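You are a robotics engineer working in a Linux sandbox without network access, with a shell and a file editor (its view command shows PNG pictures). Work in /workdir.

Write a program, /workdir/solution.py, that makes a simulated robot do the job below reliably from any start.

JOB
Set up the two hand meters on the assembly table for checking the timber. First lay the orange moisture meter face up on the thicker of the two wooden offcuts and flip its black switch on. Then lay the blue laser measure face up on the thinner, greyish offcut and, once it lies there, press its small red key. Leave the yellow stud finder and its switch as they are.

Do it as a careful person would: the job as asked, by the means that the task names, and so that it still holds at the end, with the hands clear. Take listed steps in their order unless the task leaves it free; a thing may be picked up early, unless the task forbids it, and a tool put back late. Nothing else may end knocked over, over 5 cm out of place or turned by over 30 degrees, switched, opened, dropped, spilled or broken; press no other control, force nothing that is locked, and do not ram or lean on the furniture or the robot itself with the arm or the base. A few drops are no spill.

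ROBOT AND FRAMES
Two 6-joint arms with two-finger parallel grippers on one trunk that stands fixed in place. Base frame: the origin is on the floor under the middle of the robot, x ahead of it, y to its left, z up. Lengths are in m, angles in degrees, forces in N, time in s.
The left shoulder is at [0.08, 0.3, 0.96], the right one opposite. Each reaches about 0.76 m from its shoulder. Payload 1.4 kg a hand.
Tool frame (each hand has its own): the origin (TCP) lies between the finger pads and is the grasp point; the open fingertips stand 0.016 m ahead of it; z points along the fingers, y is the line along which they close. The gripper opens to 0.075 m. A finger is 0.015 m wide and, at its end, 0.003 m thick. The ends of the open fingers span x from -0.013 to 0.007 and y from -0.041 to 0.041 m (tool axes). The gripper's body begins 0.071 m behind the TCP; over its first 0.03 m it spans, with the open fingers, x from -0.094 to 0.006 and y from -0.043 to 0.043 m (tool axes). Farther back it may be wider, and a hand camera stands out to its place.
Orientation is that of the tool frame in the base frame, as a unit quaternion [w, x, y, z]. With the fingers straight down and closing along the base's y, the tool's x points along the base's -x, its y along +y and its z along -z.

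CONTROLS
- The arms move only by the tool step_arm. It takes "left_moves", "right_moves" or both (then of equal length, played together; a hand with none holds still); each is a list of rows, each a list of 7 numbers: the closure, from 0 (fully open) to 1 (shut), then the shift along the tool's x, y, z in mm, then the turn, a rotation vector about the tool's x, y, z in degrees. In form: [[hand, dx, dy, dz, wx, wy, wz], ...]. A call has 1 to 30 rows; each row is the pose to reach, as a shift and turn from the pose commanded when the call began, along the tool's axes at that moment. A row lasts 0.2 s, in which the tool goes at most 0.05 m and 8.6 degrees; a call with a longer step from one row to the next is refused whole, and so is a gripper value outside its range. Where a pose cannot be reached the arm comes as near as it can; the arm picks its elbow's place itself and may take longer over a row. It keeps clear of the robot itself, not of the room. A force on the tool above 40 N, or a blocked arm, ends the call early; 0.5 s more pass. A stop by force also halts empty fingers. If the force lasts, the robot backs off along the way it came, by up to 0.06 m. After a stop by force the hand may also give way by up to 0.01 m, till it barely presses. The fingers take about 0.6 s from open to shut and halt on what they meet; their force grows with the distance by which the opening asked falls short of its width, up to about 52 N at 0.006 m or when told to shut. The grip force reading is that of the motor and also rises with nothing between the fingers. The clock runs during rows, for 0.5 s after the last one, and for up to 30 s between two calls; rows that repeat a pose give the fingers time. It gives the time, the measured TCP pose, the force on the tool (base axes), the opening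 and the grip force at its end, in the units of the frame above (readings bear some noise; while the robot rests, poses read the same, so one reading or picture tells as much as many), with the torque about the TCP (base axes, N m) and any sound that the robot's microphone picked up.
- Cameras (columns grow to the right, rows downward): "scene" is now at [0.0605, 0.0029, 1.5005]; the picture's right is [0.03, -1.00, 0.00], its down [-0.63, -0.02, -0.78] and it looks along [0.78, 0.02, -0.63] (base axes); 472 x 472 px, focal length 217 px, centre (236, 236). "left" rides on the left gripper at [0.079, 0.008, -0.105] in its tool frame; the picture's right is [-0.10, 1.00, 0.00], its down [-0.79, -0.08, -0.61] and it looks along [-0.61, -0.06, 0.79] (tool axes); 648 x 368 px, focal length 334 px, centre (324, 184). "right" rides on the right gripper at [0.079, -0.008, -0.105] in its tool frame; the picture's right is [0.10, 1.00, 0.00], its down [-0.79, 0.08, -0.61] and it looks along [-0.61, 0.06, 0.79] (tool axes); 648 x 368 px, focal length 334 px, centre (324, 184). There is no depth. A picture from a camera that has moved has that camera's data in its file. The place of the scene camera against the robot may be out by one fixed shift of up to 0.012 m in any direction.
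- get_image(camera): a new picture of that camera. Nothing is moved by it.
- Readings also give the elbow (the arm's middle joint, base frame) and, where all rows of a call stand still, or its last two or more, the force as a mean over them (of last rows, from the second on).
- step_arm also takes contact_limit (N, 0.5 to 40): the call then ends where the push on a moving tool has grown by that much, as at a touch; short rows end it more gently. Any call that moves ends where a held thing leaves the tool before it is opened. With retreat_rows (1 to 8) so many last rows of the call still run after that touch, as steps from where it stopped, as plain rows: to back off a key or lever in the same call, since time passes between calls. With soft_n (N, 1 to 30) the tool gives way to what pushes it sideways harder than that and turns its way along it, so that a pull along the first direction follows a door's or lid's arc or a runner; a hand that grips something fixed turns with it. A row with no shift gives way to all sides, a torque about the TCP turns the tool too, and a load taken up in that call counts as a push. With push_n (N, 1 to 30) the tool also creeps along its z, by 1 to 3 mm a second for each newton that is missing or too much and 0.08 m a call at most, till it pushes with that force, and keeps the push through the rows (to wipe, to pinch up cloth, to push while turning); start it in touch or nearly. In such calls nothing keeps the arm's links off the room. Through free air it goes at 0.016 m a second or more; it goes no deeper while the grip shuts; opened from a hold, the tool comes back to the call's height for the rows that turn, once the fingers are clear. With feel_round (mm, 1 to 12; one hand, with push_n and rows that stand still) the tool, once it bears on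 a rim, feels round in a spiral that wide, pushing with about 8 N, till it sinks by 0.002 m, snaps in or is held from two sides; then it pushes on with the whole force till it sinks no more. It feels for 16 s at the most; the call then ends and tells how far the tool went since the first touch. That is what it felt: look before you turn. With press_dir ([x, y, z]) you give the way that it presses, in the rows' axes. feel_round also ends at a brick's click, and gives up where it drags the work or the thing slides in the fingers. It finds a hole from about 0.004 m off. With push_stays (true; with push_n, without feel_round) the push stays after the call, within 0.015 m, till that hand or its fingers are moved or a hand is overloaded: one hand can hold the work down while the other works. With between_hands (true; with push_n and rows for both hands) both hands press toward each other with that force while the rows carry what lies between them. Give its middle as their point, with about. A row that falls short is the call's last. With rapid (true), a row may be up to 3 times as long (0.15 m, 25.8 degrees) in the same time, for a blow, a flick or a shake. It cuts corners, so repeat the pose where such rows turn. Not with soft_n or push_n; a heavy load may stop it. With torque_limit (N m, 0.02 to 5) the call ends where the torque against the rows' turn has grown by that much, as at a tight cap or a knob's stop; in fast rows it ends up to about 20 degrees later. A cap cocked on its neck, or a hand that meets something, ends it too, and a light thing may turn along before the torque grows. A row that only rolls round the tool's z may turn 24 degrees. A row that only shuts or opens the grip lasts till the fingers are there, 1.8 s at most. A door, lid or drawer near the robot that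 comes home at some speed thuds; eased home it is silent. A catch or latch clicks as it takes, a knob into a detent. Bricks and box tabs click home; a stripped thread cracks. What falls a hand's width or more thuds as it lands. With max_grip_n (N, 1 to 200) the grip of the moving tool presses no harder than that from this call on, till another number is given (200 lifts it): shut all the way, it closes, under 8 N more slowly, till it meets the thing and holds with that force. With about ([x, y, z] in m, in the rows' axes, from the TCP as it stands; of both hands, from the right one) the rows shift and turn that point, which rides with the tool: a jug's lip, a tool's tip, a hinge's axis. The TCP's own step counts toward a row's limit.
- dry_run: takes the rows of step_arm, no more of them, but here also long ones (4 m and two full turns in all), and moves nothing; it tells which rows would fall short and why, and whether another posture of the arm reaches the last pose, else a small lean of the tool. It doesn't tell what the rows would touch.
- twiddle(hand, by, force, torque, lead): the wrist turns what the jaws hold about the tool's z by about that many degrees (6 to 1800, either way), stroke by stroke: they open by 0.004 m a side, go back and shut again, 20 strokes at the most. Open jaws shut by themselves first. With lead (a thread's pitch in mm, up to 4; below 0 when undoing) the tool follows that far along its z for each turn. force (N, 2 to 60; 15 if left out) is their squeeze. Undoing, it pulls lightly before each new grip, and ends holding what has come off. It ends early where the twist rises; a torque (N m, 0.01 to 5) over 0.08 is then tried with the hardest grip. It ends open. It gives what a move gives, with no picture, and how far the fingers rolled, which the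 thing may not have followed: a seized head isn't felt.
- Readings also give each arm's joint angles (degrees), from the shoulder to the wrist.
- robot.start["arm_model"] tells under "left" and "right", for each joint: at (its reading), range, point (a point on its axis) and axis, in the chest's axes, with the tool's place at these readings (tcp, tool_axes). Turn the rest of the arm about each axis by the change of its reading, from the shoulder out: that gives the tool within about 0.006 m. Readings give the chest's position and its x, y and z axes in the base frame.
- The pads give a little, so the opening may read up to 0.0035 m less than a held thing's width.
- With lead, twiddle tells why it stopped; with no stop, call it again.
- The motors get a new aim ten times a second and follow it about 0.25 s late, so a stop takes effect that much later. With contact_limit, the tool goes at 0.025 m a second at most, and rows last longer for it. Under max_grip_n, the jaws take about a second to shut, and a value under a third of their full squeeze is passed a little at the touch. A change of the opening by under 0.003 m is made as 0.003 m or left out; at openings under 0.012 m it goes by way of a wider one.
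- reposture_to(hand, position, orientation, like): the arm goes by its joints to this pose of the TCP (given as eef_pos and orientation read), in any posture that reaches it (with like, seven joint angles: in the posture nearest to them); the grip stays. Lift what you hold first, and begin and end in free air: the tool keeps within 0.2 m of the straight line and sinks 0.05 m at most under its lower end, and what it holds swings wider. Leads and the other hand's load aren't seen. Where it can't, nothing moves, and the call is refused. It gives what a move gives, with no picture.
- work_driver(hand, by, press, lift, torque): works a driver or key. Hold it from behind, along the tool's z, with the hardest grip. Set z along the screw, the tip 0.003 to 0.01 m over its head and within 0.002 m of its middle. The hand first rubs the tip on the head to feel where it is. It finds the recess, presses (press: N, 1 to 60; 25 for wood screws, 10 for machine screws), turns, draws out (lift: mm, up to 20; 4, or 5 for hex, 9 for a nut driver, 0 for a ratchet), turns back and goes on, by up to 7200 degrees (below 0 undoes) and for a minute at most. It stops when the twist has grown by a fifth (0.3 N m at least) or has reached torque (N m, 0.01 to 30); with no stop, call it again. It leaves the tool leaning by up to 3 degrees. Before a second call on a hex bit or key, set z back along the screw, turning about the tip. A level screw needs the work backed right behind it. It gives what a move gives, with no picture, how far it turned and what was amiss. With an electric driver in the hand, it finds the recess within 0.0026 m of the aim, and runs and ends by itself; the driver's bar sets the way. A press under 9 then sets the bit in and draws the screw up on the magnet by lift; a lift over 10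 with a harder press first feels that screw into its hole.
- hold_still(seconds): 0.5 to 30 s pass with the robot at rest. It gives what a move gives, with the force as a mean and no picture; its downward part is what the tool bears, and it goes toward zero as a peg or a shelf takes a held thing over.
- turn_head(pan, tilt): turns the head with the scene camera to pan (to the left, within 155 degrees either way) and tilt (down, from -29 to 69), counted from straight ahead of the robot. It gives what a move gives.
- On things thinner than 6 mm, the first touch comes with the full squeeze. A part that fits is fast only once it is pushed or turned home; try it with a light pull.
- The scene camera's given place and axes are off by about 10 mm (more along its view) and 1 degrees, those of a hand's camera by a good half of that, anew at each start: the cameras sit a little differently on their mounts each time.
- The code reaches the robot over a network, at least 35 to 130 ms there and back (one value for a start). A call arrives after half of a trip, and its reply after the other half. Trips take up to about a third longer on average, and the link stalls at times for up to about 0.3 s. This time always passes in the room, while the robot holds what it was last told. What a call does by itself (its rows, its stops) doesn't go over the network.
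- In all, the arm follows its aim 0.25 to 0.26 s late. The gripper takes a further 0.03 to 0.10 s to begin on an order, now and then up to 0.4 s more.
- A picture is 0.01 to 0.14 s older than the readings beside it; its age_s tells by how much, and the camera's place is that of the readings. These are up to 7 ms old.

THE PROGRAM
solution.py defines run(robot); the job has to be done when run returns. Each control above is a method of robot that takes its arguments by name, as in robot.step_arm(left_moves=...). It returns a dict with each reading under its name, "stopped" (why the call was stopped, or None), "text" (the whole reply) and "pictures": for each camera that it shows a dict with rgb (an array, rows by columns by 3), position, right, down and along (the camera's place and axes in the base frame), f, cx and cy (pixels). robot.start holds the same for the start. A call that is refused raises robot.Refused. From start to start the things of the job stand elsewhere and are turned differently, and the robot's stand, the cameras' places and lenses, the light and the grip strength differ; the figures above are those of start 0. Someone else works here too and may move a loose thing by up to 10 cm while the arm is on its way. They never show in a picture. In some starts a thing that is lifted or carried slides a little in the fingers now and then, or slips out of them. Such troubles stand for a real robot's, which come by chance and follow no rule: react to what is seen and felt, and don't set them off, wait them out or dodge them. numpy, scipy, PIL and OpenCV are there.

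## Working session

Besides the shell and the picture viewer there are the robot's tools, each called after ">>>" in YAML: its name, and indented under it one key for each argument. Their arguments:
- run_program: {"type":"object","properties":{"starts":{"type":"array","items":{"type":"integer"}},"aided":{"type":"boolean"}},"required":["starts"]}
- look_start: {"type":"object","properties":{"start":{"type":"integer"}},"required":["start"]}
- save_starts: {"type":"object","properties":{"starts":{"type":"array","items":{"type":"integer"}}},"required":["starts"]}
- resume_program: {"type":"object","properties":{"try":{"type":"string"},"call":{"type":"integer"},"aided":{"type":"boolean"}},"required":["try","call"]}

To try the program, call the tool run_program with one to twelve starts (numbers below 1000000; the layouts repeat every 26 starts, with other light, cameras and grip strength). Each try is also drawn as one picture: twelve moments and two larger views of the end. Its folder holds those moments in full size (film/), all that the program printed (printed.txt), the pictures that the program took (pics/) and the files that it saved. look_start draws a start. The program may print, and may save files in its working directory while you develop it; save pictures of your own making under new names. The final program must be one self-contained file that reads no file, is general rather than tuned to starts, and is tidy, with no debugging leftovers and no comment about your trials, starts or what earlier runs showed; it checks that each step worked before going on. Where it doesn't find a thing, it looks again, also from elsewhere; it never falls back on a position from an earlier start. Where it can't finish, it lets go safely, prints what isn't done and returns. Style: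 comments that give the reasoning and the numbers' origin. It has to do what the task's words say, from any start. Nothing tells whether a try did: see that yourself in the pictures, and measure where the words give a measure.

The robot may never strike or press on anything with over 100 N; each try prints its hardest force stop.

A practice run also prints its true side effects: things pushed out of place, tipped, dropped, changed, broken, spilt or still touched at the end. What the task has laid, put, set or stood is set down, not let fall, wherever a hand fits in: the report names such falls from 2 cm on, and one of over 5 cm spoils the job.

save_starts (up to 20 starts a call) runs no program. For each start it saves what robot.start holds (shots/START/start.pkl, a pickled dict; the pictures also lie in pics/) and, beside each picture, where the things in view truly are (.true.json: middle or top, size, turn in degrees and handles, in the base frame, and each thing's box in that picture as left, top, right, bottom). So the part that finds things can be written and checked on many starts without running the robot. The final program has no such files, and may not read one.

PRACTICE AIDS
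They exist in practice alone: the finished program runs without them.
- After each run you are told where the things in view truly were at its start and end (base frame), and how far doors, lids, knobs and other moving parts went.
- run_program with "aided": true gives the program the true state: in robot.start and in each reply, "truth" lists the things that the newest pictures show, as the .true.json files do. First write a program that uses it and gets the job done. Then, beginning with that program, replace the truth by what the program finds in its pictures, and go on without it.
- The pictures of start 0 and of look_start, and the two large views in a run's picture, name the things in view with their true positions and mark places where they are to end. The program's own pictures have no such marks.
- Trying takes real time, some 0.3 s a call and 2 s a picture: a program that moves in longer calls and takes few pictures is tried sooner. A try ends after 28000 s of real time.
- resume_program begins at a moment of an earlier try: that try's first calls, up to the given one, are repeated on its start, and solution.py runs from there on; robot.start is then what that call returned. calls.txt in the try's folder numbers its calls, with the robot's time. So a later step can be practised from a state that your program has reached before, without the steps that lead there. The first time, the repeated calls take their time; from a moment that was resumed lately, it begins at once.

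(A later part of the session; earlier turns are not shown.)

View /workdir/z305.png

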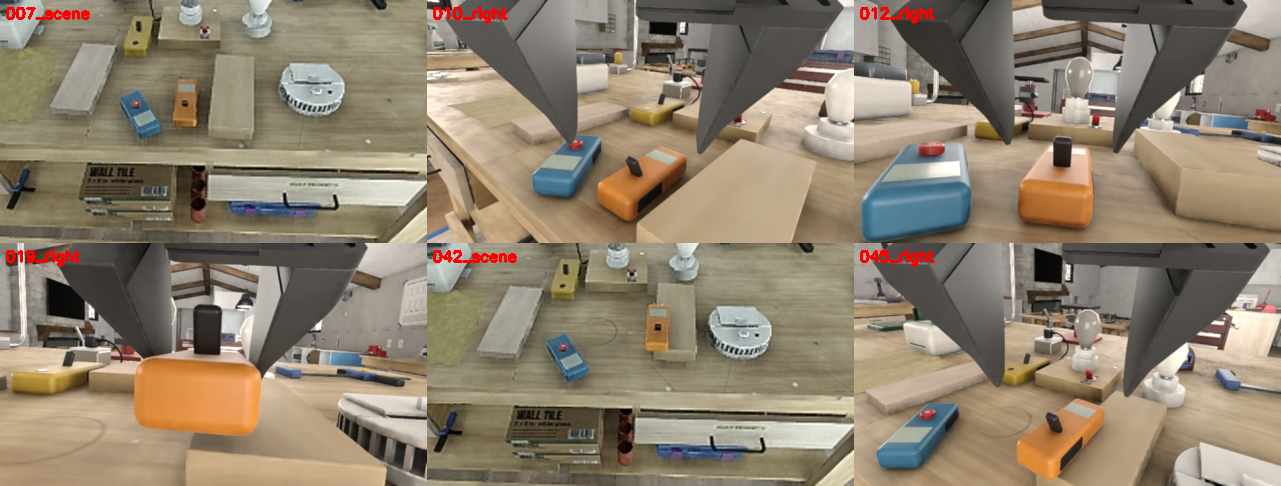

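View /workdir/z300.png

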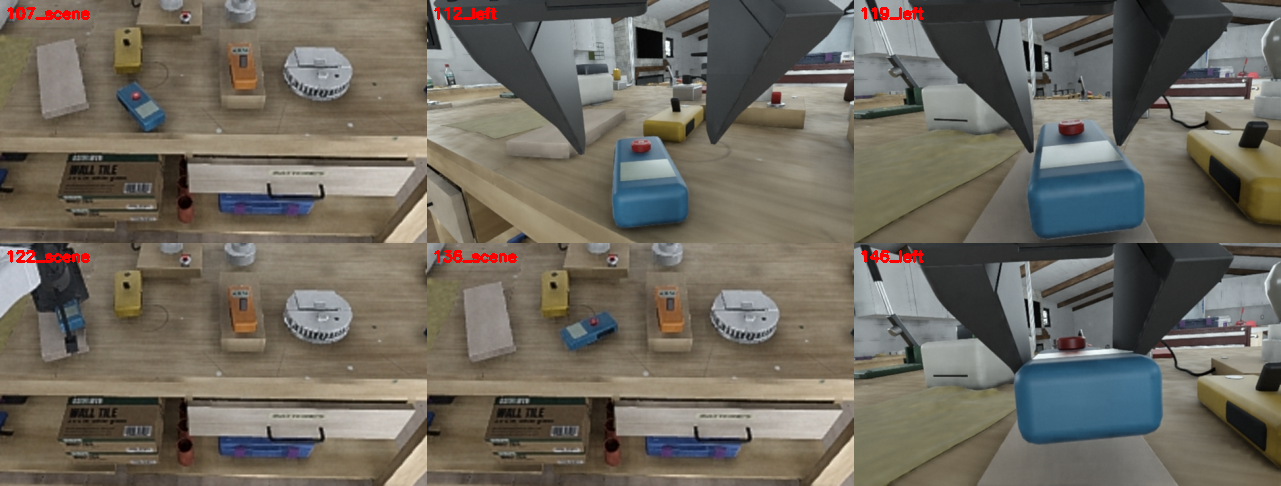

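View /workdir/z306.png

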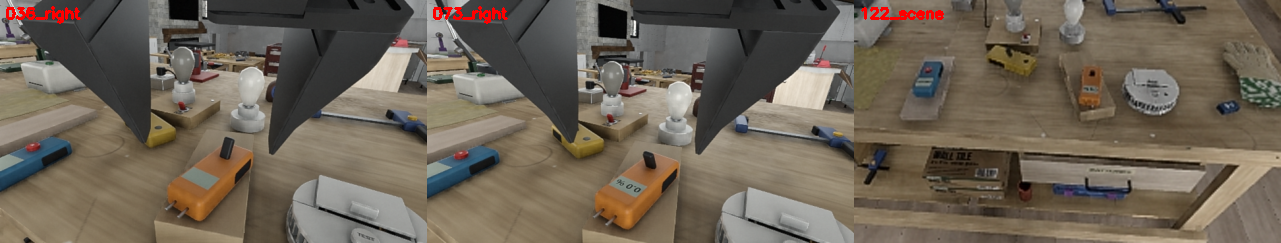

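>>> run_program:
  starts: [310,311,312,313,314,315,316]

```text
start 310: the program ran to its end; ended at 161 s after 93 calls; force stops 0; side effects: none; picture: runs/050_start310/film.png
truly, at the start (base frame, m): moisture meter middle [0.573, 0.022, 0.914], turned -83.0 degrees; stud offcut middle [0.58, -0.077, 0.919], turned 0.0 degrees; laser measure middle [0.607, 0.151, 0.914], turned -44.0 degrees; floor plank offcut middle [0.592, 0.387, 0.91], turned -7.0 degrees; stud finder middle [0.71, 0.113, 0.915], turned 0.0 degrees; smoke detector test button middle [0.578, -0.227, 0.94], slid to -0.0 (shut 0.0, open 0.004); smoke detector middle [0.61, -0.227, 0.918], turned -90.0 degrees; wire nut middle [0.537, -0.275, 0.687], turned -104.0 degrees; wire nut middle [0.536, -0.237, 0.687], turned -73.0 degrees; smoke detector battery cover middle [0.634, -0.227, 0.939], turned to -0.0 degrees (shut 0.0, open 110.0); dry cell middle [0.557, -0.116, 0.681], turned -89.0 degrees; batteries drawer middle [0.654, -0.15, 0.7], slid to 0.0 (shut 0.0, open 0.34); dry cell middle [0.558, -0.043, 0.681], turned -87.0 degrees; dry cell middle [0.558, 0.027, 0.681], turned -86.0 degrees; dust cloth middle [0.624, 0.599, 0.902], its own corners [[0.494, 0.716, 0.901], [0.505, 0.477, 0.902], [0.747, 0.487, 0.901], [0.735, 0.722, 0.901]], 100% lying open; work gloves middle [0.723, -0.551, 0.913], turned -2.0 degrees
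truly, at the end (base frame, m): moisture meter middle [0.586, -0.075, 0.952], turned -92.0 degrees; stud offcut middle [0.58, -0.077, 0.919], turned 0.0 degrees; moisture meter switch middle [0.564, -0.075, 0.977], turned to 50.0 degrees (shut 0.0, open 50.0); laser measure middle [0.596, 0.391, 0.934], turned -99.0 degrees; floor plank offcut middle [0.592, 0.387, 0.91], turned -8.0 degrees; laser measure m button middle [0.584, 0.393, 0.952], slid to -0.0 (shut 0.0, open 0.004); stud finder middle [0.71, 0.113, 0.915], turned 0.0 degrees; nine volt battery middle [0.571, -0.431, 0.908], turned -70.0 degrees; dust cloth middle [0.624, 0.599, 0.902], its own corners [[0.494, 0.716, 0.901], [0.505, 0.477, 0.902], [0.747, 0.487, 0.901], [0.735, 0.722, 0.901]], 100% lying open; smoke detector test button middle [0.578, -0.227, 0.94], slid to -0.0 (shut 0.0, open 0.004); smoke detector middle [0.61, -0.227, 0.918], turned -90.0 degrees
truly, parts that move: smoke detector test button slides from 0 (shut) to 4 (open) mm: -0 at the start, -0 to -0 on the way, -0 at the end; smoke detector battery cover turns from 0 (shut) to 110 (open) degrees: -0 at the start, -0 to -0 on the way, -0 at the end; batteries drawer slides from 0 (shut) to 340 (open) mm: 0 at the start, 0 to 0 on the way, 0 at the end; moisture meter switch turns from 0 (shut) to 50 (open) degrees: -0 at the start, -0 to 50 on the way, 50 at the end; laser measure m button slides from 0 (shut) to 4 (open) mm: -0 at the start, -0 to 4 on the way, -0 at the end; stud finder switch turns from 0 (shut) to 50 (open) degrees: -0 at the start, -0 to -0 on the way, -0 at the end; bulb test board switch turns from 0 (shut) to 50 (open) degrees: -0 at the start, -0 to -0 on the way, -0 at the end; tag printer print button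 slides from 0 (shut) to 4 (open) mm: -0 at the start, -0 to -0 on the way, -0 at the end

start 311: the program ran to its end; ended at 188 s after 105 calls; force stops 0; side effects: none; picture: runs/050_start311/film.png
truly, at the start (base frame, m): moisture meter middle [0.555, -0.021, 0.914], turned -100.0 degrees; stud offcut middle [0.596, -0.144, 0.919], turned 2.0 degrees; laser measure middle [0.508, 0.09, 0.914], turned 58.0 degrees; floor plank offcut middle [0.569, 0.257, 0.91], turned 3.0 degrees; stud finder middle [0.702, 0.068, 0.915], turned -156.0 degrees; smoke detector middle [0.61, -0.302, 0.918], turned -90.0 degrees; smoke detector battery cover middle [0.634, -0.302, 0.939], turned to -0.0 degrees (shut 0.0, open 110.0); wire nut middle [0.534, -0.301, 0.687], turned -81.0 degrees; wire nut middle [0.534, -0.269, 0.687], turned -90.0 degrees; wire nut middle [0.536, -0.337, 0.687], turned -73.0 degrees; wire nut middle [0.537, -0.375, 0.687], turned -104.0 degrees; dry cell middle [0.557, -0.216, 0.681], turned -89.0 degrees; dust cloth middle [0.624, 0.499, 0.902], its own corners [[0.494, 0.616, 0.901], [0.505, 0.377, 0.902], [0.747, 0.387, 0.901], [0.735, 0.622, 0.901]], 100% lying open; batteries drawer middle [0.654, -0.25, 0.7], slid to 0.0 (shut 0.0, open 0.34); dry cell middle [0.558, -0.073, 0.681], turned -86.0 degrees; magnetic catch middle [0.572, 0.644, 0.68], turned -96.0 degrees
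truly, at the end (base frame, m): moisture meter middle [0.605, -0.129, 0.952], turned -88.0 degrees; stud offcut middle [0.596, -0.144, 0.919], turned 2.0 degrees; moisture meter switch middle [0.583, -0.13, 0.977], turned to 50.0 degrees (shut 0.0, open 50.0); laser measure middle [0.564, 0.258, 0.934], turned 94.0 degrees; floor plank offcut middle [0.569, 0.257, 0.91], turned 3.0 degrees; laser measure m button middle [0.576, 0.259, 0.952], slid to -0.0 (shut 0.0, open 0.004); stud finder middle [0.702, 0.068, 0.915], turned -156.0 degrees; nine volt battery middle [0.571, -0.531, 0.908], turned -70.0 degrees; smoke detector test button middle [0.578, -0.302, 0.94], slid to -0.0 (shut 0.0, open 0.004); dust cloth middle [0.624, 0.499, 0.902], its own corners [[0.494, 0.616, 0.901], [0.505, 0.377, 0.902], [0.747, 0.387, 0.901], [0.735, 0.622, 0.901]], 100% lying open; smoke detector middle [0.61, -0.302, 0.918], turned -90.0 degrees; smoke detector battery cover middle [0.634, -0.302, 0.939], turned to -0.0 degrees (shut 0.0, open 110.0)
truly, parts that move: smoke detector battery cover turns from 0 (shut) to 110 (open) degrees: -0 at the start, -0 to -0 on the way, -0 at the end; batteries drawer slides from 0 (shut) to 340 (open) mm: 0 at the start, 0 to 0 on the way, 0 at the end; moisture meter switch turns from 0 (shut) to 50 (open) degrees: -0 at the start, -0 to 50 on the way, 50 at the end; laser measure m button slides from 0 (shut) to 4 (open) mm: -0 at the start, -0 to 4 on the way, -0 at the end; stud finder switch turns from 0 (shut) to 50 (open) degrees: -0 at the start, -0 to -0 on the way, -0 at the end; bulb test board switch turns from 0 (shut) to 50 (open) degrees: -0 at the start, -0 to -0 on the way, -0 at the end; smoke detector test button slides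 from 0 (shut) to 4 (open) mm: -0 at the start, -0 to -0 on the way, -0 at the end; tag printer cover turns from 0 (shut) to 90 (open) degrees: -0 at the start, -0 to -0 on the way, -0 at the end
Setback: stopped in row 4 (left hand): the held thing left the tool; the commanded pose is now the measured one.

start 312: the program ran to its end; ended at 159 s after 93 calls; force stops 0; side effects: none; picture: runs/050_start312/film.png
truly, at the start (base frame, m): moisture meter middle [0.597, -0.01, 0.914], turned 62.0 degrees; stud offcut middle [0.58, -0.127, 0.919], turned 0.0 degrees; moisture meter switch middle [0.625, -0.025, 0.939], turned to -0.0 degrees (shut 0.0, open 50.0); laser measure middle [0.551, 0.094, 0.914], turned 99.0 degrees; floor plank offcut middle [0.538, 0.264, 0.91], turned 176.0 degrees; stud finder middle [0.71, 0.063, 0.915], turned 0.0 degrees; smoke detector test button middle [0.578, -0.277, 0.94], slid to -0.0 (shut 0.0, open 0.004); smoke detector middle [0.61, -0.277, 0.918], turned -90.0 degrees; smoke detector battery cover middle [0.634, -0.277, 0.939], turned to -0.0 degrees (shut 0.0, open 110.0); wire nut middle [0.536, -0.287, 0.687], turned -73.0 degrees; wire nut middle [0.537, -0.325, 0.687], turned -104.0 degrees; wire nut middle [0.534, -0.251, 0.687], turned -81.0 degrees; nine volt battery middle [0.571, -0.481, 0.908], turned -70.0 degrees; wire nut middle [0.534, -0.219, 0.687], turned -90.0 degrees; dry cell middle [0.557, -0.166, 0.681], turned -89.0 degrees; batteries drawer middle [0.654, -0.2, 0.7], slid to 0.0 (shut 0.0, open 0.34)
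truly, at the end (base frame, m): moisture meter middle [0.583, -0.125, 0.952], turned 90.0 degrees; stud offcut middle [0.58, -0.127, 0.919], turned 0.0 degrees; laser measure middle [0.537, 0.263, 0.934], turned 86.0 degrees; floor plank offcut middle [0.538, 0.264, 0.91], turned 176.0 degrees; laser measure m button middle [0.549, 0.263, 0.952], slid to -0.0 (shut 0.0, open 0.004); stud finder middle [0.71, 0.063, 0.915], turned 0.0 degrees; nine volt battery middle [0.571, -0.481, 0.908], turned -70.0 degrees; smoke detector test button middle [0.578, -0.277, 0.94], slid to -0.0 (shut 0.0, open 0.004); dust cloth middle [0.624, 0.549, 0.902], its own corners [[0.494, 0.666, 0.901], [0.505, 0.427, 0.902], [0.747, 0.437, 0.901], [0.735, 0.672, 0.901]], 100% lying open; smoke detector middle [0.61, -0.277, 0.918], turned -90.0 degrees; smoke detector battery cover middle [0.634, -0.277, 0.939], turned to -0.0 degrees (shut 0.0, open 110.0)
truly, parts that move: moisture meter switch turns from 0 (shut) to 50 (open) degrees: -0 at the start, -0 to 50 on the way, 50 at the end; smoke detector test button slides from 0 (shut) to 4 (open) mm: -0 at the start, -0 to -0 on the way, -0 at the end; smoke detector battery cover turns from 0 (shut) to 110 (open) degrees: -0 at the start, -0 to -0 on the way, -0 at the end; batteries drawer slides from 0 (shut) to 340 (open) mm: 0 at the start, 0 to 0 on the way, 0 at the end; laser measure m button slides from 0 (shut) to 4 (open) mm: -0 at the start, -0 to 4 on the way, -0 at the end; stud finder switch turns from 0 (shut) to 50 (open) degrees: -0 at the start, -0 to -0 on the way, -0 at the end; bulb test board switch turns from 0 (shut) to 50 (open) degrees: -0 at the start, -0 to -0 on the way, -0 at the end; tag printer print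 button slides from 0 (shut) to 4 (open) mm: -0 at the start, -0 to -0 on the way, -0 at the end

start 313: the program ran to its end; ended at 172 s after 93 calls; force stops 0; side effects: none; picture: runs/050_start313/film.png
truly, at the start (base frame, m): moisture meter middle [0.54, 0.014, 0.914], turned -133.0 degrees; stud offcut middle [0.556, -0.125, 0.919], turned 172.0 degrees; laser measure middle [0.511, 0.13, 0.914], turned -90.0 degrees; floor plank offcut middle [0.502, 0.354, 0.91], turned -91.0 degrees; stud finder middle [0.662, 0.089, 0.915], turned -175.0 degrees; smoke detector middle [0.561, -0.27, 0.918], turned -90.0 degrees; smoke detector battery cover middle [0.585, -0.27, 0.939], turned to -0.0 degrees (shut 0.0, open 110.0); nine volt battery middle [0.571, -0.431, 0.908], turned -70.0 degrees; dry cell middle [0.557, -0.116, 0.681], turned -89.0 degrees; batteries drawer middle [0.654, -0.15, 0.7], slid to 0.0 (shut 0.0, open 0.34); dry cell middle [0.558, -0.043, 0.681], turned -87.0 degrees; dust cloth middle [0.624, 0.599, 0.902], its own corners [[0.494, 0.716, 0.901], [0.505, 0.477, 0.902], [0.747, 0.487, 0.901], [0.735, 0.722, 0.901]], 100% lying open; dry cell middle [0.558, 0.027, 0.681], turned -86.0 degrees; work gloves middle [0.723, -0.551, 0.913], turned -2.0 degrees
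truly, at the end (base frame, m): moisture meter middle [0.543, -0.132, 0.952], turned -108.0 degrees; stud offcut middle [0.556, -0.125, 0.919], turned 172.0 degrees; laser measure middle [0.503, 0.359, 0.934], turned -12.0 degrees; floor plank offcut middle [0.502, 0.354, 0.91], turned -91.0 degrees; laser measure m button middle [0.501, 0.347, 0.952], slid to -0.0 (shut 0.0, open 0.004); stud finder middle [0.662, 0.089, 0.915], turned -175.0 degrees; nine volt battery middle [0.571, -0.431, 0.908], turned -70.0 degrees; smoke detector middle [0.561, -0.27, 0.918], turned -90.0 degrees; smoke detector battery cover middle [0.585, -0.27, 0.939], turned to -0.0 degrees (shut 0.0, open 110.0); dust cloth middle [0.624, 0.599, 0.902], its own corners [[0.494, 0.716, 0.901], [0.505, 0.477, 0.902], [0.747, 0.487, 0.901], [0.735, 0.722, 0.901]], 100% lying open
truly, parts that move: smoke detector battery cover turns from 0 (shut) to 110 (open) degrees: -0 at the start, -0 to -0 on the way, -0 at the end; batteries drawer slides from 0 (shut) to 340 (open) mm: 0 at the start, 0 to 0 on the way, 0 at the end; moisture meter switch turns from 0 (shut) to 50 (open) degrees: -0 at the start, -0 to 50 on the way, 50 at the end; laser measure m button slides from 0 (shut) to 4 (open) mm: -0 at the start, -0 to 4 on the way, -0 at the end; stud finder switch turns from 0 (shut) to 50 (open) degrees: -0 at the start, -0 to -0 on the way, -0 at the end; smoke detector test button slides from 0 (shut) to 4 (open) mm: -0 at the start, -0 to -0 on the way, -0 at the end; bulb test board switch turns from 0 (shut) to 50 (open) degrees: -0 at the start, -0 to -0 on the way, -0 at the end; tag printer print button slides from 0 (shut) to 4 (open) mm: -0 at the start, -0 to -0 on the way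, -0 at the end

start 314: the program ran to its end; ended at 150 s after 87 calls; force stops 0; side effects: none; picture: runs/050_start314/film.png
truly, at the start (base frame, m): moisture meter middle [0.56, -0.005, 0.914], turned 108.0 degrees; stud offcut middle [0.563, -0.136, 0.919], turned 8.0 degrees; laser measure middle [0.603, 0.151, 0.914], turned -102.0 degrees; floor plank offcut middle [0.658, 0.305, 0.91], turned 160.0 degrees; stud finder middle [0.723, 0.022, 0.915], turned -3.0 degrees; smoke detector middle [0.61, -0.29, 0.918], turned -90.0 degrees; smoke detector battery cover middle [0.634, -0.29, 0.939], turned to -0.0 degrees (shut 0.0, open 110.0); nine volt battery middle [0.571, -0.481, 0.908], turned -70.0 degrees; dry cell middle [0.557, -0.166, 0.681], turned -89.0 degrees; batteries drawer middle [0.654, -0.2, 0.7], slid to 0.0 (shut 0.0, open 0.34); dry cell middle [0.558, -0.093, 0.681], turned -87.0 degrees; dust cloth middle [0.624, 0.549, 0.902], its own corners [[0.494, 0.666, 0.901], [0.505, 0.427, 0.902], [0.747, 0.437, 0.901], [0.735, 0.672, 0.901]], 100% lying open; dry cell middle [0.558, -0.023, 0.681], turned -86.0 degrees; work gloves middle [0.723, -0.601, 0.913], turned -2.0 degrees
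truly, at the end (base frame, m): moisture meter middle [0.554, -0.138, 0.952], turned 98.0 degrees; stud offcut middle [0.563, -0.136, 0.919], turned 8.0 degrees; laser measure middle [0.648, 0.306, 0.934], turned -108.0 degrees; floor plank offcut middle [0.658, 0.305, 0.91], turned 160.0 degrees; laser measure m button middle [0.637, 0.31, 0.952], slid to -0.0 (shut 0.0, open 0.004); stud finder middle [0.723, 0.022, 0.915], turned -3.0 degrees; nine volt battery middle [0.571, -0.481, 0.908], turned -70.0 degrees; dust cloth middle [0.624, 0.549, 0.902], its own corners [[0.494, 0.666, 0.901], [0.505, 0.427, 0.902], [0.747, 0.437, 0.901], [0.735, 0.672, 0.901]], 100% lying open; smoke detector middle [0.61, -0.29, 0.918], turned -90.0 degrees; smoke detector battery cover middle [0.634, -0.29, 0.939], turned to -0.0 degrees (shut 0.0, open 110.0)
truly, parts that move: smoke detector battery cover turns from 0 (shut) to 110 (open) degrees: -0 at the start, -0 to -0 on the way, -0 at the end; batteries drawer slides from 0 (shut) to 340 (open) mm: 0 at the start, 0 to 0 on the way, 0 at the end; moisture meter switch turns from 0 (shut) to 50 (open) degrees: -0 at the start, -0 to 50 on the way, 50 at the end; stud finder switch turns from 0 (shut) to 50 (open) degrees: -0 at the start, -0 to -0 on the way, -0 at the end; bulb test board switch turns from 0 (shut) to 50 (open) degrees: -0 at the start, -0 to -0 on the way, -0 at the end; laser measure m button slides from 0 (shut) to 4 (open) mm: -0 at the start, -0 to 4 on the way, -0 at the end; smoke detector test button slides from 0 (shut) to 4 (open) mm: -0 at the start, -0 to -0 on the way, -0 at the end; tag printer cover turns from 0 (shut) to 90 (open) degrees: -0 at the start, -0 to -0 on the way, -0 at the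 end

start 315: the program ran to its end; ended at 230 s after 123 calls; force stops 0; side effects: none; picture: runs/050_start315/film.png
truly, at the start (base frame, m): moisture meter middle [0.498, -0.005, 0.914], turned 89.0 degrees; stud offcut middle [0.548, -0.118, 0.919], turned 178.0 degrees; moisture meter switch middle [0.53, -0.005, 0.939], turned to -0.0 degrees (shut 0.0, open 50.0); laser measure middle [0.541, 0.144, 0.914], turned -25.0 degrees; floor plank offcut middle [0.602, 0.287, 0.91], turned -167.0 degrees; stud finder middle [0.684, 0.113, 0.915], turned -147.0 degrees; smoke detector test button middle [0.536, -0.27, 0.94], slid to -0.0 (shut 0.0, open 0.004); smoke detector middle [0.568, -0.27, 0.918], turned -90.0 degrees; smoke detector battery cover middle [0.592, -0.27, 0.939], turned to -0.0 degrees (shut 0.0, open 110.0); dry cell middle [0.557, -0.116, 0.681], turned -89.0 degrees; batteries drawer middle [0.654, -0.15, 0.7], slid to 0.0 (shut 0.0, open 0.34); dry cell middle [0.558, -0.043, 0.681], turned -87.0 degrees; dust cloth middle [0.624, 0.599, 0.902], its own corners [[0.494, 0.716, 0.901], [0.505, 0.477, 0.902], [0.747, 0.487, 0.901], [0.735, 0.722, 0.901]], 100% lying open; dry cell middle [0.558, 0.027, 0.681], turned -86.0 degrees; work gloves middle [0.723, -0.551, 0.913], turned -2.0 degrees
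truly, at the end (base frame, m): moisture meter middle [0.543, -0.114, 0.952], turned 89.0 degrees; stud offcut middle [0.548, -0.118, 0.919], turned 178.0 degrees; laser measure middle [0.612, 0.29, 0.934], turned -76.0 degrees; floor plank offcut middle [0.602, 0.287, 0.91], turned -167.0 degrees; laser measure m button middle [0.6, 0.287, 0.952], slid to -0.0 (shut 0.0, open 0.004); stud finder middle [0.684, 0.113, 0.915], turned -147.0 degrees; nine volt battery middle [0.571, -0.431, 0.908], turned -70.0 degrees; smoke detector test button middle [0.536, -0.27, 0.94], slid to -0.0 (shut 0.0, open 0.004); smoke detector middle [0.568, -0.27, 0.918], turned -90.0 degrees; smoke detector battery cover middle [0.592, -0.27, 0.939], turned to -0.0 degrees (shut 0.0, open 110.0); dust cloth middle [0.624, 0.599, 0.902], its own corners [[0.494, 0.716, 0.901], [0.505, 0.477, 0.902], [0.747, 0.487, 0.901], [0.735, 0.722, 0.901]], 100% lying open
truly, parts that move: moisture meter switch turns from 0 (shut) to 50 (open) degrees: -0 at the start, -0 to 50 on the way, 50 at the end; smoke detector test button slides from 0 (shut) to 4 (open) mm: -0 at the start, -0 to -0 on the way, -0 at the end; smoke detector battery cover turns from 0 (shut) to 110 (open) degrees: -0 at the start, -0 to -0 on the way, -0 at the end; batteries drawer slides from 0 (shut) to 340 (open) mm: 0 at the start, 0 to 0 on the way, 0 at the end; stud finder switch turns from 0 (shut) to 50 (open) degrees: -0 at the start, -0 to -0 on the way, -0 at the end; bulb test board switch turns from 0 (shut) to 50 (open) degrees: -0 at the start, -0 to -0 on the way, -0 at the end; laser measure m button slides from 0 (shut) to 4 (open) mm: -0 at the start, -0 to 4 on the way, -0 at the end; tag printer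 print button slides from 0 (shut) to 4 (open) mm: -0 at the start, -0 to -0 on the way, -0 at the end
Setback: stopped in row 6 (right hand): the held thing left the tool; the commanded pose is now the measured one.

start 316: the program ran to its end; ended at 154 s after 86 calls; force stops 0; side effects: none; picture: runs/050_start316/film.png
truly, at the start (base frame, m): moisture meter middle [0.539, -0.04, 0.914], turned 171.0 degrees; stud offcut middle [0.53, -0.17, 0.919], turned 0.0 degrees; moisture meter switch middle [0.544, -0.008, 0.939], turned to -0.0 degrees (shut 0.0, open 50.0); laser measure middle [0.501, 0.118, 0.914], turned -107.0 degrees; floor plank offcut middle [0.602, 0.255, 0.91], turned 7.0 degrees; laser measure m button middle [0.49, 0.121, 0.932], slid to -0.0 (shut 0.0, open 0.004); stud finder middle [0.682, -0.025, 0.915], turned -152.0 degrees; smoke detector middle [0.56, -0.32, 0.918], turned -90.0 degrees; smoke detector battery cover middle [0.584, -0.32, 0.939], turned to -0.0 degrees (shut 0.0, open 110.0); nine volt battery middle [0.571, -0.481, 0.908], turned -70.0 degrees; dry cell middle [0.557, -0.166, 0.681], turned -89.0 degrees; batteries drawer middle [0.654, -0.2, 0.7], slid to 0.0 (shut 0.0, open 0.34); dry cell middle [0.558, -0.093, 0.681], turned -87.0 degrees; dust cloth middle [0.624, 0.549, 0.902], its own corners [[0.494, 0.666, 0.901], [0.505, 0.427, 0.902], [0.747, 0.437, 0.901], [0.735, 0.672, 0.901]], 100% lying open; dry cell middle [0.558, -0.023, 0.681], turned -86.0 degrees; work gloves middle [0.723, -0.601, 0.913], turned -2.0 degrees
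truly, at the end (base frame, m): moisture meter middle [0.518, -0.179, 0.952], turned 95.0 degrees; stud offcut middle [0.53, -0.17, 0.919], turned 0.0 degrees; laser measure middle [0.595, 0.256, 0.934], turned -82.0 degrees; floor plank offcut middle [0.602, 0.255, 0.91], turned 7.0 degrees; laser measure m button middle [0.584, 0.254, 0.952], slid to -0.0 (shut 0.0, open 0.004); stud finder middle [0.682, -0.025, 0.915], turned -152.0 degrees; smoke detector test button middle [0.528, -0.32, 0.94], slid to -0.0 (shut 0.0, open 0.004); nine volt battery middle [0.571, -0.481, 0.908], turned -70.0 degrees; smoke detector middle [0.56, -0.32, 0.918], turned -90.0 degrees; smoke detector battery cover middle [0.584, -0.32, 0.939], turned to -0.0 degrees (shut 0.0, open 110.0); dust cloth middle [0.624, 0.549, 0.902], its own corners [[0.494, 0.666, 0.901], [0.505, 0.427, 0.902], [0.747, 0.437, 0.901], [0.735, 0.672, 0.901]], 100% lying open
truly, parts that move: moisture meter switch turns from 0 (shut) to 50 (open) degrees: -0 at the start, -0 to 50 on the way, 50 at the end; laser measure m button slides from 0 (shut) to 4 (open) mm: -0 at the start, -0 to 4 on the way, -0 at the end; smoke detector battery cover turns from 0 (shut) to 110 (open) degrees: -0 at the start, -0 to -0 on the way, -0 at the end; batteries drawer slides from 0 (shut) to 340 (open) mm: 0 at the start, 0 to 0 on the way, 0 at the end; smoke detector test button slides from 0 (shut) to 4 (open) mm: -0 at the start, -0 to -0 on the way, -0 at the end; bulb test board switch turns from 0 (shut) to 50 (open) degrees: -0 at the start, -0 to -0 on the way, -0 at the end; stud finder switch turns from 0 (shut) to 50 (open) degrees: -0 at the start, -0 to -0 on the way, -0 at the end; tag printer print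 button slides from 0 (shut) to 4 (open) mm: -0 at the start, -0 to -0 on the way, -0 at the end
```

>>> run_program:
  starts: [317,318,319,320,321,322,323]

```text
start 317: the program ran to its end; ended at 166 s after 93 calls; force stops 0; side effects: none; picture: runs/051_start317/film.png
truly, at the start (base frame, m): moisture meter middle [0.627, -0.153, 0.914], turned 76.0 degrees; stud offcut middle [0.574, -0.275, 0.919], turned 172.0 degrees; laser measure middle [0.523, -0.04, 0.914], turned -68.0 degrees; floor plank offcut middle [0.508, 0.136, 0.91], turned -72.0 degrees; stud finder middle [0.745, -0.165, 0.915], turned -3.0 degrees; dust cloth middle [0.624, 0.449, 0.902], its own corners [[0.494, 0.566, 0.901], [0.505, 0.327, 0.902], [0.747, 0.337, 0.901], [0.735, 0.572, 0.901]], 100% lying open; smoke detector test button middle [0.578, -0.472, 0.94], slid to -0.0 (shut 0.0, open 0.004); smoke detector middle [0.61, -0.472, 0.918], turned -90.0 degrees; smoke detector battery cover middle [0.634, -0.472, 0.939], turned to -0.0 degrees (shut 0.0, open 110.0); nine volt battery middle [0.571, -0.581, 0.908], turned -70.0 degrees; magnetic catch middle [0.535, 0.595, 0.68], turned -90.0 degrees; batteries drawer middle [0.654, -0.3, 0.7], slid to 0.0 (shut 0.0, open 0.34); magnetic catch middle [0.572, 0.594, 0.68], turned -96.0 degrees
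truly, at the end (base frame, m): moisture meter middle [0.573, -0.269, 0.952], turned 85.0 degrees; stud offcut middle [0.574, -0.275, 0.919], turned 172.0 degrees; moisture meter switch middle [0.595, -0.27, 0.977], turned to 50.0 degrees (shut 0.0, open 50.0); laser measure middle [0.524, 0.127, 0.934], turned -157.0 degrees; floor plank offcut middle [0.508, 0.136, 0.91], turned -72.0 degrees; laser measure m button middle [0.52, 0.138, 0.952], slid to -0.0 (shut 0.0, open 0.004); stud finder middle [0.745, -0.165, 0.915], turned -3.0 degrees; smoke detector test button middle [0.578, -0.472, 0.94], slid to -0.0 (shut 0.0, open 0.004); nine volt battery middle [0.571, -0.581, 0.908], turned -70.0 degrees; smoke detector middle [0.61, -0.472, 0.918], turned -90.0 degrees; dust cloth middle [0.624, 0.449, 0.902], its own corners [[0.494, 0.566, 0.901], [0.505, 0.327, 0.902], [0.747, 0.337, 0.901], [0.735, 0.572, 0.901]], 100% lying open; smoke detector battery cover middle [0.634, -0.472, 0.939], turned to -0.0 degrees (shut 0.0, open 110.0)
truly, parts that move: smoke detector test button slides from 0 (shut) to 4 (open) mm: -0 at the start, -0 to -0 on the way, -0 at the end; smoke detector battery cover turns from 0 (shut) to 110 (open) degrees: -0 at the start, -0 to -0 on the way, -0 at the end; batteries drawer slides from 0 (shut) to 340 (open) mm: 0 at the start, 0 to 0 on the way, 0 at the end; moisture meter switch turns from 0 (shut) to 50 (open) degrees: -0 at the start, -0 to 50 on the way, 50 at the end; laser measure m button slides from 0 (shut) to 4 (open) mm: -0 at the start, -0 to 4 on the way, -0 at the end; stud finder switch turns from 0 (shut) to 50 (open) degrees: -0 at the start, -0 to -0 on the way, -0 at the end; bulb test board switch turns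 from 0 (shut) to 50 (open) degrees: -0 at the start, -0 to -0 on the way, -0 at the end; tag printer print button slides from 0 (shut) to 4 (open) mm: -0 at the start, -0 to -0 on the way, -0 at the end

start 318: the program ran to its end; ended at 175 s after 92 calls; force stops 0; side effects: none; picture: runs/051_start318/film.png
truly, at the start (base frame, m): moisture meter middle [0.518, -0.066, 0.914], turned 78.0 degrees; stud offcut middle [0.59, -0.193, 0.919], turned 2.0 degrees; moisture meter switch middle [0.55, -0.072, 0.939], turned to -0.0 degrees (shut 0.0, open 50.0); laser measure middle [0.536, 0.066, 0.914], turned -111.0 degrees; floor plank offcut middle [0.587, 0.292, 0.91], turned 127.0 degrees; stud finder middle [0.725, -0.055, 0.915], turned -43.0 degrees; smoke detector test button middle [0.578, -0.373, 0.94], slid to -0.0 (shut 0.0, open 0.004); smoke detector middle [0.61, -0.373, 0.918], turned -90.0 degrees; dust cloth middle [0.624, 0.549, 0.902], its own corners [[0.494, 0.666, 0.901], [0.505, 0.427, 0.902], [0.747, 0.437, 0.901], [0.735, 0.672, 0.901]], 100% lying open; smoke detector battery cover middle [0.634, -0.373, 0.939], turned to -0.0 degrees (shut 0.0, open 110.0); dry cell middle [0.557, -0.166, 0.681], turned -89.0 degrees; dry cell middle [0.558, -0.093, 0.681], turned -87.0 degrees; batteries drawer middle [0.654, -0.2, 0.7], slid to 0.0 (shut 0.0, open 0.34)
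truly, at the end (base frame, m): moisture meter middle [0.572, -0.193, 0.952], turned 93.0 degrees; stud offcut middle [0.59, -0.193, 0.919], turned 2.0 degrees; laser measure middle [0.584, 0.293, 0.934], turned -144.0 degrees; floor plank offcut middle [0.587, 0.292, 0.91], turned 127.0 degrees; laser measure m button middle [0.577, 0.303, 0.952], slid to -0.0 (shut 0.0, open 0.004); stud finder middle [0.725, -0.055, 0.915], turned -43.0 degrees; nine volt battery middle [0.571, -0.481, 0.908], turned -70.0 degrees; smoke detector test button middle [0.578, -0.373, 0.94], slid to -0.0 (shut 0.0, open 0.004); smoke detector middle [0.61, -0.373, 0.918], turned -90.0 degrees; dust cloth middle [0.624, 0.549, 0.902], its own corners [[0.494, 0.666, 0.901], [0.505, 0.427, 0.902], [0.747, 0.437, 0.901], [0.735, 0.672, 0.901]], 100% lying open; smoke detector battery cover middle [0.634, -0.373, 0.939], turned to -0.0 degrees (shut 0.0, open 110.0)
truly, parts that move: moisture meter switch turns from 0 (shut) to 50 (open) degrees: -0 at the start, -0 to 50 on the way, 49.9 at the end; smoke detector test button slides from 0 (shut) to 4 (open) mm: -0 at the start, -0 to -0 on the way, -0 at the end; smoke detector battery cover turns from 0 (shut) to 110 (open) degrees: -0 at the start, -0 to -0 on the way, -0 at the end; batteries drawer slides from 0 (shut) to 340 (open) mm: 0 at the start, 0 to 0 on the way, 0 at the end; laser measure m button slides from 0 (shut) to 4 (open) mm: -0 at the start, -0 to 4 on the way, -0 at the end; stud finder switch turns from 0 (shut) to 50 (open) degrees: -0 at the start, -0 to -0 on the way, -0 at the end; bulb test board switch turns from 0 (shut) to 50 (open) degrees: -0 at the start, -0 to -0 on the way, -0 at the end; tag printer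 cover turns from 0 (shut) to 90 (open) degrees: -0 at the start, -0 to -0 on the way, -0 at the end
Setback: the laser measure has been moved.

start 319: the program ran to its end; ended at 221 s after 128 calls; force stops 0; side effects: none; picture: runs/051_start319/film.png
truly, at the start (base frame, m): moisture meter middle [0.561, 0.084, 0.914], turned -93.0 degrees; stud offcut middle [0.673, -0.054, 0.919], turned 165.0 degrees; laser measure middle [0.5, 0.189, 0.914], turned -133.0 degrees; floor plank offcut middle [0.675, 0.353, 0.91], turned -167.0 degrees; stud finder middle [0.698, 0.149, 0.915], turned 4.0 degrees; smoke detector test button middle [0.578, -0.231, 0.94], slid to -0.0 (shut 0.0, open 0.004); smoke detector middle [0.61, -0.231, 0.918], turned -90.0 degrees; wire nut middle [0.537, -0.325, 0.687], turned -104.0 degrees; nine volt battery middle [0.571, -0.481, 0.908], turned -70.0 degrees; smoke detector battery cover middle [0.634, -0.231, 0.939], turned to -0.0 degrees (shut 0.0, open 110.0); dry cell middle [0.557, -0.166, 0.681], turned -89.0 degrees; batteries drawer middle [0.654, -0.2, 0.7], slid to 0.0 (shut 0.0, open 0.34); dry cell middle [0.558, -0.093, 0.681], turned -87.0 degrees; dust cloth middle [0.624, 0.549, 0.902], its own corners [[0.494, 0.666, 0.901], [0.505, 0.427, 0.902], [0.747, 0.437, 0.901], [0.735, 0.672, 0.901]], 100% lying open; dry cell middle [0.558, -0.023, 0.681], turned -86.0 degrees; work gloves middle [0.723, -0.601, 0.913], turned -2.0 degrees
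truly, at the end (base frame, m): moisture meter middle [0.648, -0.039, 0.952], turned -95.0 degrees; stud offcut middle [0.673, -0.054, 0.919], turned 165.0 degrees; moisture meter switch middle [0.626, -0.037, 0.977], turned to 49.6 degrees (shut 0.0, open 50.0); laser measure middle [0.662, 0.351, 0.934], turned -78.0 degrees; floor plank offcut middle [0.675, 0.353, 0.91], turned -167.0 degrees; laser measure m button middle [0.65, 0.348, 0.952], slid to -0.0 (shut 0.0, open 0.004); stud finder middle [0.698, 0.149, 0.915], turned 4.0 degrees; nine volt battery middle [0.571, -0.481, 0.908], turned -70.0 degrees; dust cloth middle [0.624, 0.549, 0.902], its own corners [[0.494, 0.666, 0.901], [0.505, 0.427, 0.902], [0.747, 0.437, 0.901], [0.735, 0.672, 0.901]], 100% lying open; smoke detector test button middle [0.578, -0.231, 0.94], slid to -0.0 (shut 0.0, open 0.004); smoke detector middle [0.61, -0.231, 0.918], turned -90.0 degrees
truly, parts that move: smoke detector test button slides from 0 (shut) to 4 (open) mm: -0 at the start, -0 to -0 on the way, -0 at the end; smoke detector battery cover turns from 0 (shut) to 110 (open) degrees: -0 at the start, -0 to -0 on the way, -0 at the end; batteries drawer slides from 0 (shut) to 340 (open) mm: 0 at the start, 0 to 0 on the way, 0 at the end; moisture meter switch turns from 0 (shut) to 50 (open) degrees: -0 at the start, -0 to 50 on the way, 49.6 at the end; laser measure m button slides from 0 (shut) to 4 (open) mm: -0 at the start, -0 to 4 on the way, -0 at the end; stud finder switch turns from 0 (shut) to 50 (open) degrees: -0 at the start, -0 to -0 on the way, -0 at the end; bulb test board switch turns from 0 (shut) to 50 (open) degrees: -0 at the start, -0 to -0 on the way, -0 at the end; tag printer print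 button slides from 0 (shut) to 4 (open) mm: -0 at the start, -0 to -0 on the way, -0 at the end
Setback: stopped in row 7 (left hand): the held thing left the tool; the commanded pose is now the measured one.

start 320: the program ran to its end; ended at 154 s after 83 calls; force stops 0; side effects: none; picture: runs/051_start320/film.png
truly, at the start (base frame, m): moisture meter middle [0.554, -0.025, 0.914], turned 129.0 degrees; stud offcut middle [0.554, -0.17, 0.919], turned 0.0 degrees; moisture meter switch middle [0.579, -0.005, 0.939], turned to -0.0 degrees (shut 0.0, open 50.0); laser measure middle [0.592, 0.101, 0.914], turned -74.0 degrees; floor plank offcut middle [0.614, 0.24, 0.91], turned 2.0 degrees; stud finder middle [0.725, -0.011, 0.915], turned -166.0 degrees; smoke detector test button middle [0.552, -0.32, 0.94], slid to -0.0 (shut 0.0, open 0.004); smoke detector middle [0.584, -0.32, 0.918], turned -90.0 degrees; smoke detector battery cover middle [0.608, -0.32, 0.939], turned to -0.0 degrees (shut 0.0, open 110.0); nine volt battery middle [0.571, -0.481, 0.908], turned -70.0 degrees; dry cell middle [0.557, -0.166, 0.681], turned -89.0 degrees; batteries drawer middle [0.654, -0.2, 0.7], slid to 0.0 (shut 0.0, open 0.34); dry cell middle [0.558, -0.093, 0.681], turned -87.0 degrees; dust cloth middle [0.624, 0.549, 0.902], its own corners [[0.494, 0.666, 0.901], [0.505, 0.427, 0.902], [0.747, 0.437, 0.901], [0.735, 0.672, 0.901]], 100% lying open; dry cell middle [0.558, -0.023, 0.681], turned -86.0 degrees; work gloves middle [0.723, -0.601, 0.913], turned -2.0 degrees
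truly, at the end (base frame, m): moisture meter middle [0.55, -0.168, 0.952], turned 91.0 degrees; stud offcut middle [0.554, -0.17, 0.919], turned 0.0 degrees; moisture meter switch middle [0.572, -0.168, 0.977], turned to 50.0 degrees (shut 0.0, open 50.0); laser measure middle [0.612, 0.238, 0.934], turned -86.0 degrees; floor plank offcut middle [0.614, 0.24, 0.91], turned 2.0 degrees; laser measure m button middle [0.6, 0.237, 0.952], slid to -0.0 (shut 0.0, open 0.004); stud finder middle [0.725, -0.011, 0.915], turned -166.0 degrees; nine volt battery middle [0.571, -0.481, 0.908], turned -70.0 degrees; smoke detector test button middle [0.552, -0.32, 0.94], slid to -0.0 (shut 0.0, open 0.004); smoke detector middle [0.584, -0.32, 0.918], turned -90.0 degrees; smoke detector battery cover middle [0.608, -0.32, 0.939], turned to -0.0 degrees (shut 0.0, open 110.0); dust cloth middle [0.624, 0.549, 0.902], its own corners [[0.494, 0.666, 0.901], [0.505, 0.427, 0.902], [0.747, 0.437, 0.901], [0.735, 0.672, 0.901]], 100% lying open
truly, parts that move: moisture meter switch turns from 0 (shut) to 50 (open) degrees: -0 at the start, -0 to 50 on the way, 50 at the end; smoke detector test button slides from 0 (shut) to 4 (open) mm: -0 at the start, -0 to -0 on the way, -0 at the end; smoke detector battery cover turns from 0 (shut) to 110 (open) degrees: -0 at the start, -0 to -0 on the way, -0 at the end; batteries drawer slides from 0 (shut) to 340 (open) mm: 0 at the start, 0 to 0 on the way, 0 at the end; laser measure m button slides from 0 (shut) to 4 (open) mm: -0 at the start, -0 to 4 on the way, -0 at the end; stud finder switch turns from 0 (shut) to 50 (open) degrees: -0 at the start, -0 to -0 on the way, -0 at the end; bulb test board switch turns from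 0 (shut) to 50 (open) degrees: -0 at the start, -0 to -0 on the way, -0 at the end; tag printer print button slides from 0 (shut) to 4 (open) mm: -0 at the start, -0 to -0 on the way, -0 at the end

start 321: the program ran to its end; ended at 195 s after 100 calls; force stops 0; side effects: none; picture: runs/051_start321/film.png
truly, at the start (base frame, m): moisture meter middle [0.578, -0.063, 0.914], turned -81.0 degrees; stud offcut middle [0.639, -0.192, 0.919], turned -3.0 degrees; laser measure middle [0.594, 0.036, 0.914], turned 90.0 degrees; floor plank offcut middle [0.687, 0.179, 0.91], turned 155.0 degrees; stud finder middle [0.763, -0.049, 0.915], turned -14.0 degrees; smoke detector middle [0.66, -0.357, 0.918], turned -90.0 degrees; dust cloth middle [0.674, 0.399, 0.902], its own corners [[0.544, 0.516, 0.901], [0.555, 0.277, 0.902], [0.797, 0.287, 0.901], [0.785, 0.522, 0.901]], 100% lying open; smoke detector battery cover middle [0.684, -0.357, 0.939], turned to -0.0 degrees (shut 0.0, open 110.0); dry cell middle [0.639, -0.172, 0.681], turned -90.0 degrees; batteries drawer middle [0.704, -0.35, 0.7], slid to 0.0 (shut 0.0, open 0.34); magnetic catch middle [0.622, 0.544, 0.68], turned -96.0 degrees; wood dowel middle [0.63, 0.616, 0.68], turned -92.0 degrees
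truly, at the end (base frame, m): moisture meter middle [0.646, -0.193, 0.952], turned -91.0 degrees; stud offcut middle [0.639, -0.192, 0.919], turned -3.0 degrees; moisture meter switch middle [0.624, -0.193, 0.977], turned to 47.7 degrees (shut 0.0, open 50.0); laser measure middle [0.687, 0.18, 0.934], turned 66.0 degrees; floor plank offcut middle [0.687, 0.179, 0.91], turned 155.0 degrees; laser measure m button middle [0.698, 0.176, 0.952], slid to -0.0 (shut 0.0, open 0.004); stud finder middle [0.763, -0.049, 0.915], turned -14.0 degrees; smoke detector test button middle [0.628, -0.357, 0.94], slid to -0.0 (shut 0.0, open 0.004); nine volt battery middle [0.621, -0.631, 0.908], turned -70.0 degrees; smoke detector middle [0.66, -0.357, 0.918], turned -90.0 degrees
truly, parts that move: smoke detector battery cover turns from 0 (shut) to 110 (open) degrees: -0 at the start, -0 to -0 on the way, -0 at the end; batteries drawer slides from 0 (shut) to 340 (open) mm: 0 at the start, 0 to 0 on the way, 0 at the end; moisture meter switch turns from 0 (shut) to 50 (open) degrees: -0 at the start, -0 to 48.8 on the way, 47.7 at the end; laser measure m button slides from 0 (shut) to 4 (open) mm: -0 at the start, -0 to 4 on the way, -0 at the end; bulb test board switch turns from 0 (shut) to 50 (open) degrees: -0 at the start, -0 to -0 on the way, -0 at the end; stud finder switch turns from 0 (shut) to 50 (open) degrees: -0 at the start, -0 to -0 on the way, -0 at the end; smoke detector test button slides from 0 (shut) to 4 (open) mm: -0 at the start, -0 to -0 on the way, -0 at the end; tag printer print button slides from 0 (shut) to 4 (open) mm: -0 at the start, -0 to -0 on the way, -0 at the end
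Setback: the laser measure has been moved.

start 322: the program ran to its end; ended at 250 s after 149 calls; force stops 0; side effects: none; picture: runs/051_start322/film.png
truly, at the start (base frame, m): moisture meter middle [0.617, 0.05, 0.914], turned -90.0 degrees; stud offcut middle [0.617, -0.05, 0.919], turned -177.0 degrees; laser measure middle [0.614, 0.147, 0.914], turned -120.0 degrees; floor plank offcut middle [0.654, 0.31, 0.91], turned -4.0 degrees; stud finder middle [0.757, 0.129, 0.915], turned -21.0 degrees; smoke detector test button middle [0.628, -0.23, 0.94], slid to -0.0 (shut 0.0, open 0.004); smoke detector middle [0.66, -0.23, 0.918], turned -90.0 degrees; smoke detector battery cover middle [0.684, -0.23, 0.939], turned to -0.0 degrees (shut 0.0, open 110.0); dry cell middle [0.607, -0.116, 0.681], turned -89.0 degrees; batteries drawer middle [0.704, -0.15, 0.7], slid to 0.0 (shut 0.0, open 0.34); dry cell middle [0.608, -0.043, 0.681], turned -87.0 degrees; dust cloth middle [0.674, 0.599, 0.902], its own corners [[0.544, 0.716, 0.901], [0.555, 0.477, 0.902], [0.797, 0.487, 0.901], [0.785, 0.722, 0.901]], 100% lying open; dry cell middle [0.639, 0.028, 0.681], turned -90.0 degrees; work gloves middle [0.773, -0.551, 0.913], turned -2.0 degrees
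truly, at the end (base frame, m): moisture meter middle [0.623, -0.042, 0.952], turned -87.0 degrees; stud offcut middle [0.617, -0.05, 0.919], turned -177.0 degrees; moisture meter switch middle [0.601, -0.043, 0.977], turned to 49.8 degrees (shut 0.0, open 50.0); laser measure middle [0.635, 0.31, 0.934], turned -94.0 degrees; floor plank offcut middle [0.654, 0.31, 0.91], turned -4.0 degrees; laser measure m button middle [0.623, 0.31, 0.952], slid to -0.0 (shut 0.0, open 0.004); stud finder middle [0.757, 0.129, 0.915], turned -21.0 degrees; nine volt battery middle [0.621, -0.431, 0.908], turned -70.0 degrees
truly, parts that move: smoke detector test button slides from 0 (shut) to 4 (open) mm: -0 at the start, -0 to -0 on the way, -0 at the end; smoke detector battery cover turns from 0 (shut) to 110 (open) degrees: -0 at the start, -0 to -0 on the way, -0 at the end; batteries drawer slides from 0 (shut) to 340 (open) mm: 0 at the start, 0 to 0 on the way, 0 at the end; moisture meter switch turns from 0 (shut) to 50 (open) degrees: -0 at the start, -0 to 50 on the way, 49.8 at the end; laser measure m button slides from 0 (shut) to 4 (open) mm: -0 at the start, -0 to 4 on the way, -0 at the end; stud finder switch turns from 0 (shut) to 50 (open) degrees: -0 at the start, -0 to -0 on the way, -0 at the end; bulb test board switch turns from 0 (shut) to 50 (open) degrees: -0 at the start, -0 to -0 on the way, -0 at the end; tag printer print button slides from 0 (shut) to 4 (open) mm: -0 at the start, -0 to -0 on the way, -0 at the end
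Setback: stopped in row 6 (left hand): the held thing left the tool; the commanded pose is now the measured one.

start 323: the program ran to its end; ended at 173 s after 97 calls; force stops 0; side effects: none; picture: runs/051_start323/film.png
truly, at the start (base frame, m): moisture meter middle [0.541, 0.025, 0.914], turned -102.0 degrees; stud offcut middle [0.567, -0.117, 0.919], turned -170.0 degrees; laser measure middle [0.563, 0.159, 0.914], turned 80.0 degrees; floor plank offcut middle [0.642, 0.325, 0.91], turned 179.0 degrees; stud finder middle [0.699, 0.116, 0.915], turned -151.0 degrees; smoke detector middle [0.61, -0.288, 0.918], turned -90.0 degrees; smoke detector battery cover middle [0.634, -0.288, 0.939], turned to -0.0 degrees (shut 0.0, open 110.0); nine volt battery middle [0.571, -0.481, 0.908], turned -70.0 degrees; batteries drawer middle [0.654, -0.2, 0.7], slid to 0.0 (shut 0.0, open 0.34); dry cell middle [0.558, -0.093, 0.681], turned -87.0 degrees; dust cloth middle [0.624, 0.549, 0.902], its own corners [[0.494, 0.666, 0.901], [0.505, 0.427, 0.902], [0.747, 0.437, 0.901], [0.735, 0.672, 0.901]], 100% lying open; dry cell middle [0.558, -0.023, 0.681], turned -86.0 degrees; work gloves middle [0.723, -0.601, 0.913], turned -2.0 degrees
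truly, at the end (base frame, m): moisture meter middle [0.579, -0.105, 0.952], turned -81.0 degrees; stud offcut middle [0.567, -0.117, 0.919], turned -170.0 degrees; laser measure middle [0.623, 0.323, 0.934], turned 92.0 degrees; floor plank offcut middle [0.642, 0.325, 0.91], turned 179.0 degrees; laser measure m button middle [0.635, 0.323, 0.952], slid to -0.0 (shut 0.0, open 0.004); stud finder middle [0.699, 0.116, 0.915], turned -151.0 degrees; nine volt battery middle [0.571, -0.481, 0.908], turned -70.0 degrees; dust cloth middle [0.624, 0.549, 0.902], its own corners [[0.494, 0.666, 0.901], [0.505, 0.427, 0.902], [0.747, 0.437, 0.901], [0.735, 0.672, 0.901]], 100% lying open; smoke detector middle [0.61, -0.288, 0.918], turned -90.0 degrees; smoke detector battery cover middle [0.634, -0.288, 0.939], turned to -0.0 degrees (shut 0.0, open 110.0)
truly, parts that move: smoke detector battery cover turns from 0 (shut) to 110 (open) degrees: -0 at the start, -0 to -0 on the way, -0 at the end; batteries drawer slides from 0 (shut) to 340 (open) mm: 0 at the start, 0 to 0 on the way, 0 at the end; moisture meter switch turns from 0 (shut) to 50 (open) degrees: -0 at the start, -0 to 50 on the way, 50 at the end; laser measure m button slides from 0 (shut) to 4 (open) mm: -0 at the start, -0 to 4 on the way, -0 at the end; stud finder switch turns from 0 (shut) to 50 (open) degrees: -0 at the start, -0 to -0 on the way, -0 at the end; bulb test board switch turns from 0 (shut) to 50 (open) degrees: -0 at the start, -0 to -0 on the way, -0 at the end; smoke detector test button slides from 0 (shut) to 4 (open) mm: -0 at the start, -0 to -0 on the way, -0 at the end; tag printer cover turns from 0 (shut) to 90 (open) degrees: -0 at the start, -0 to -0 on the way,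 -0 at the end
```

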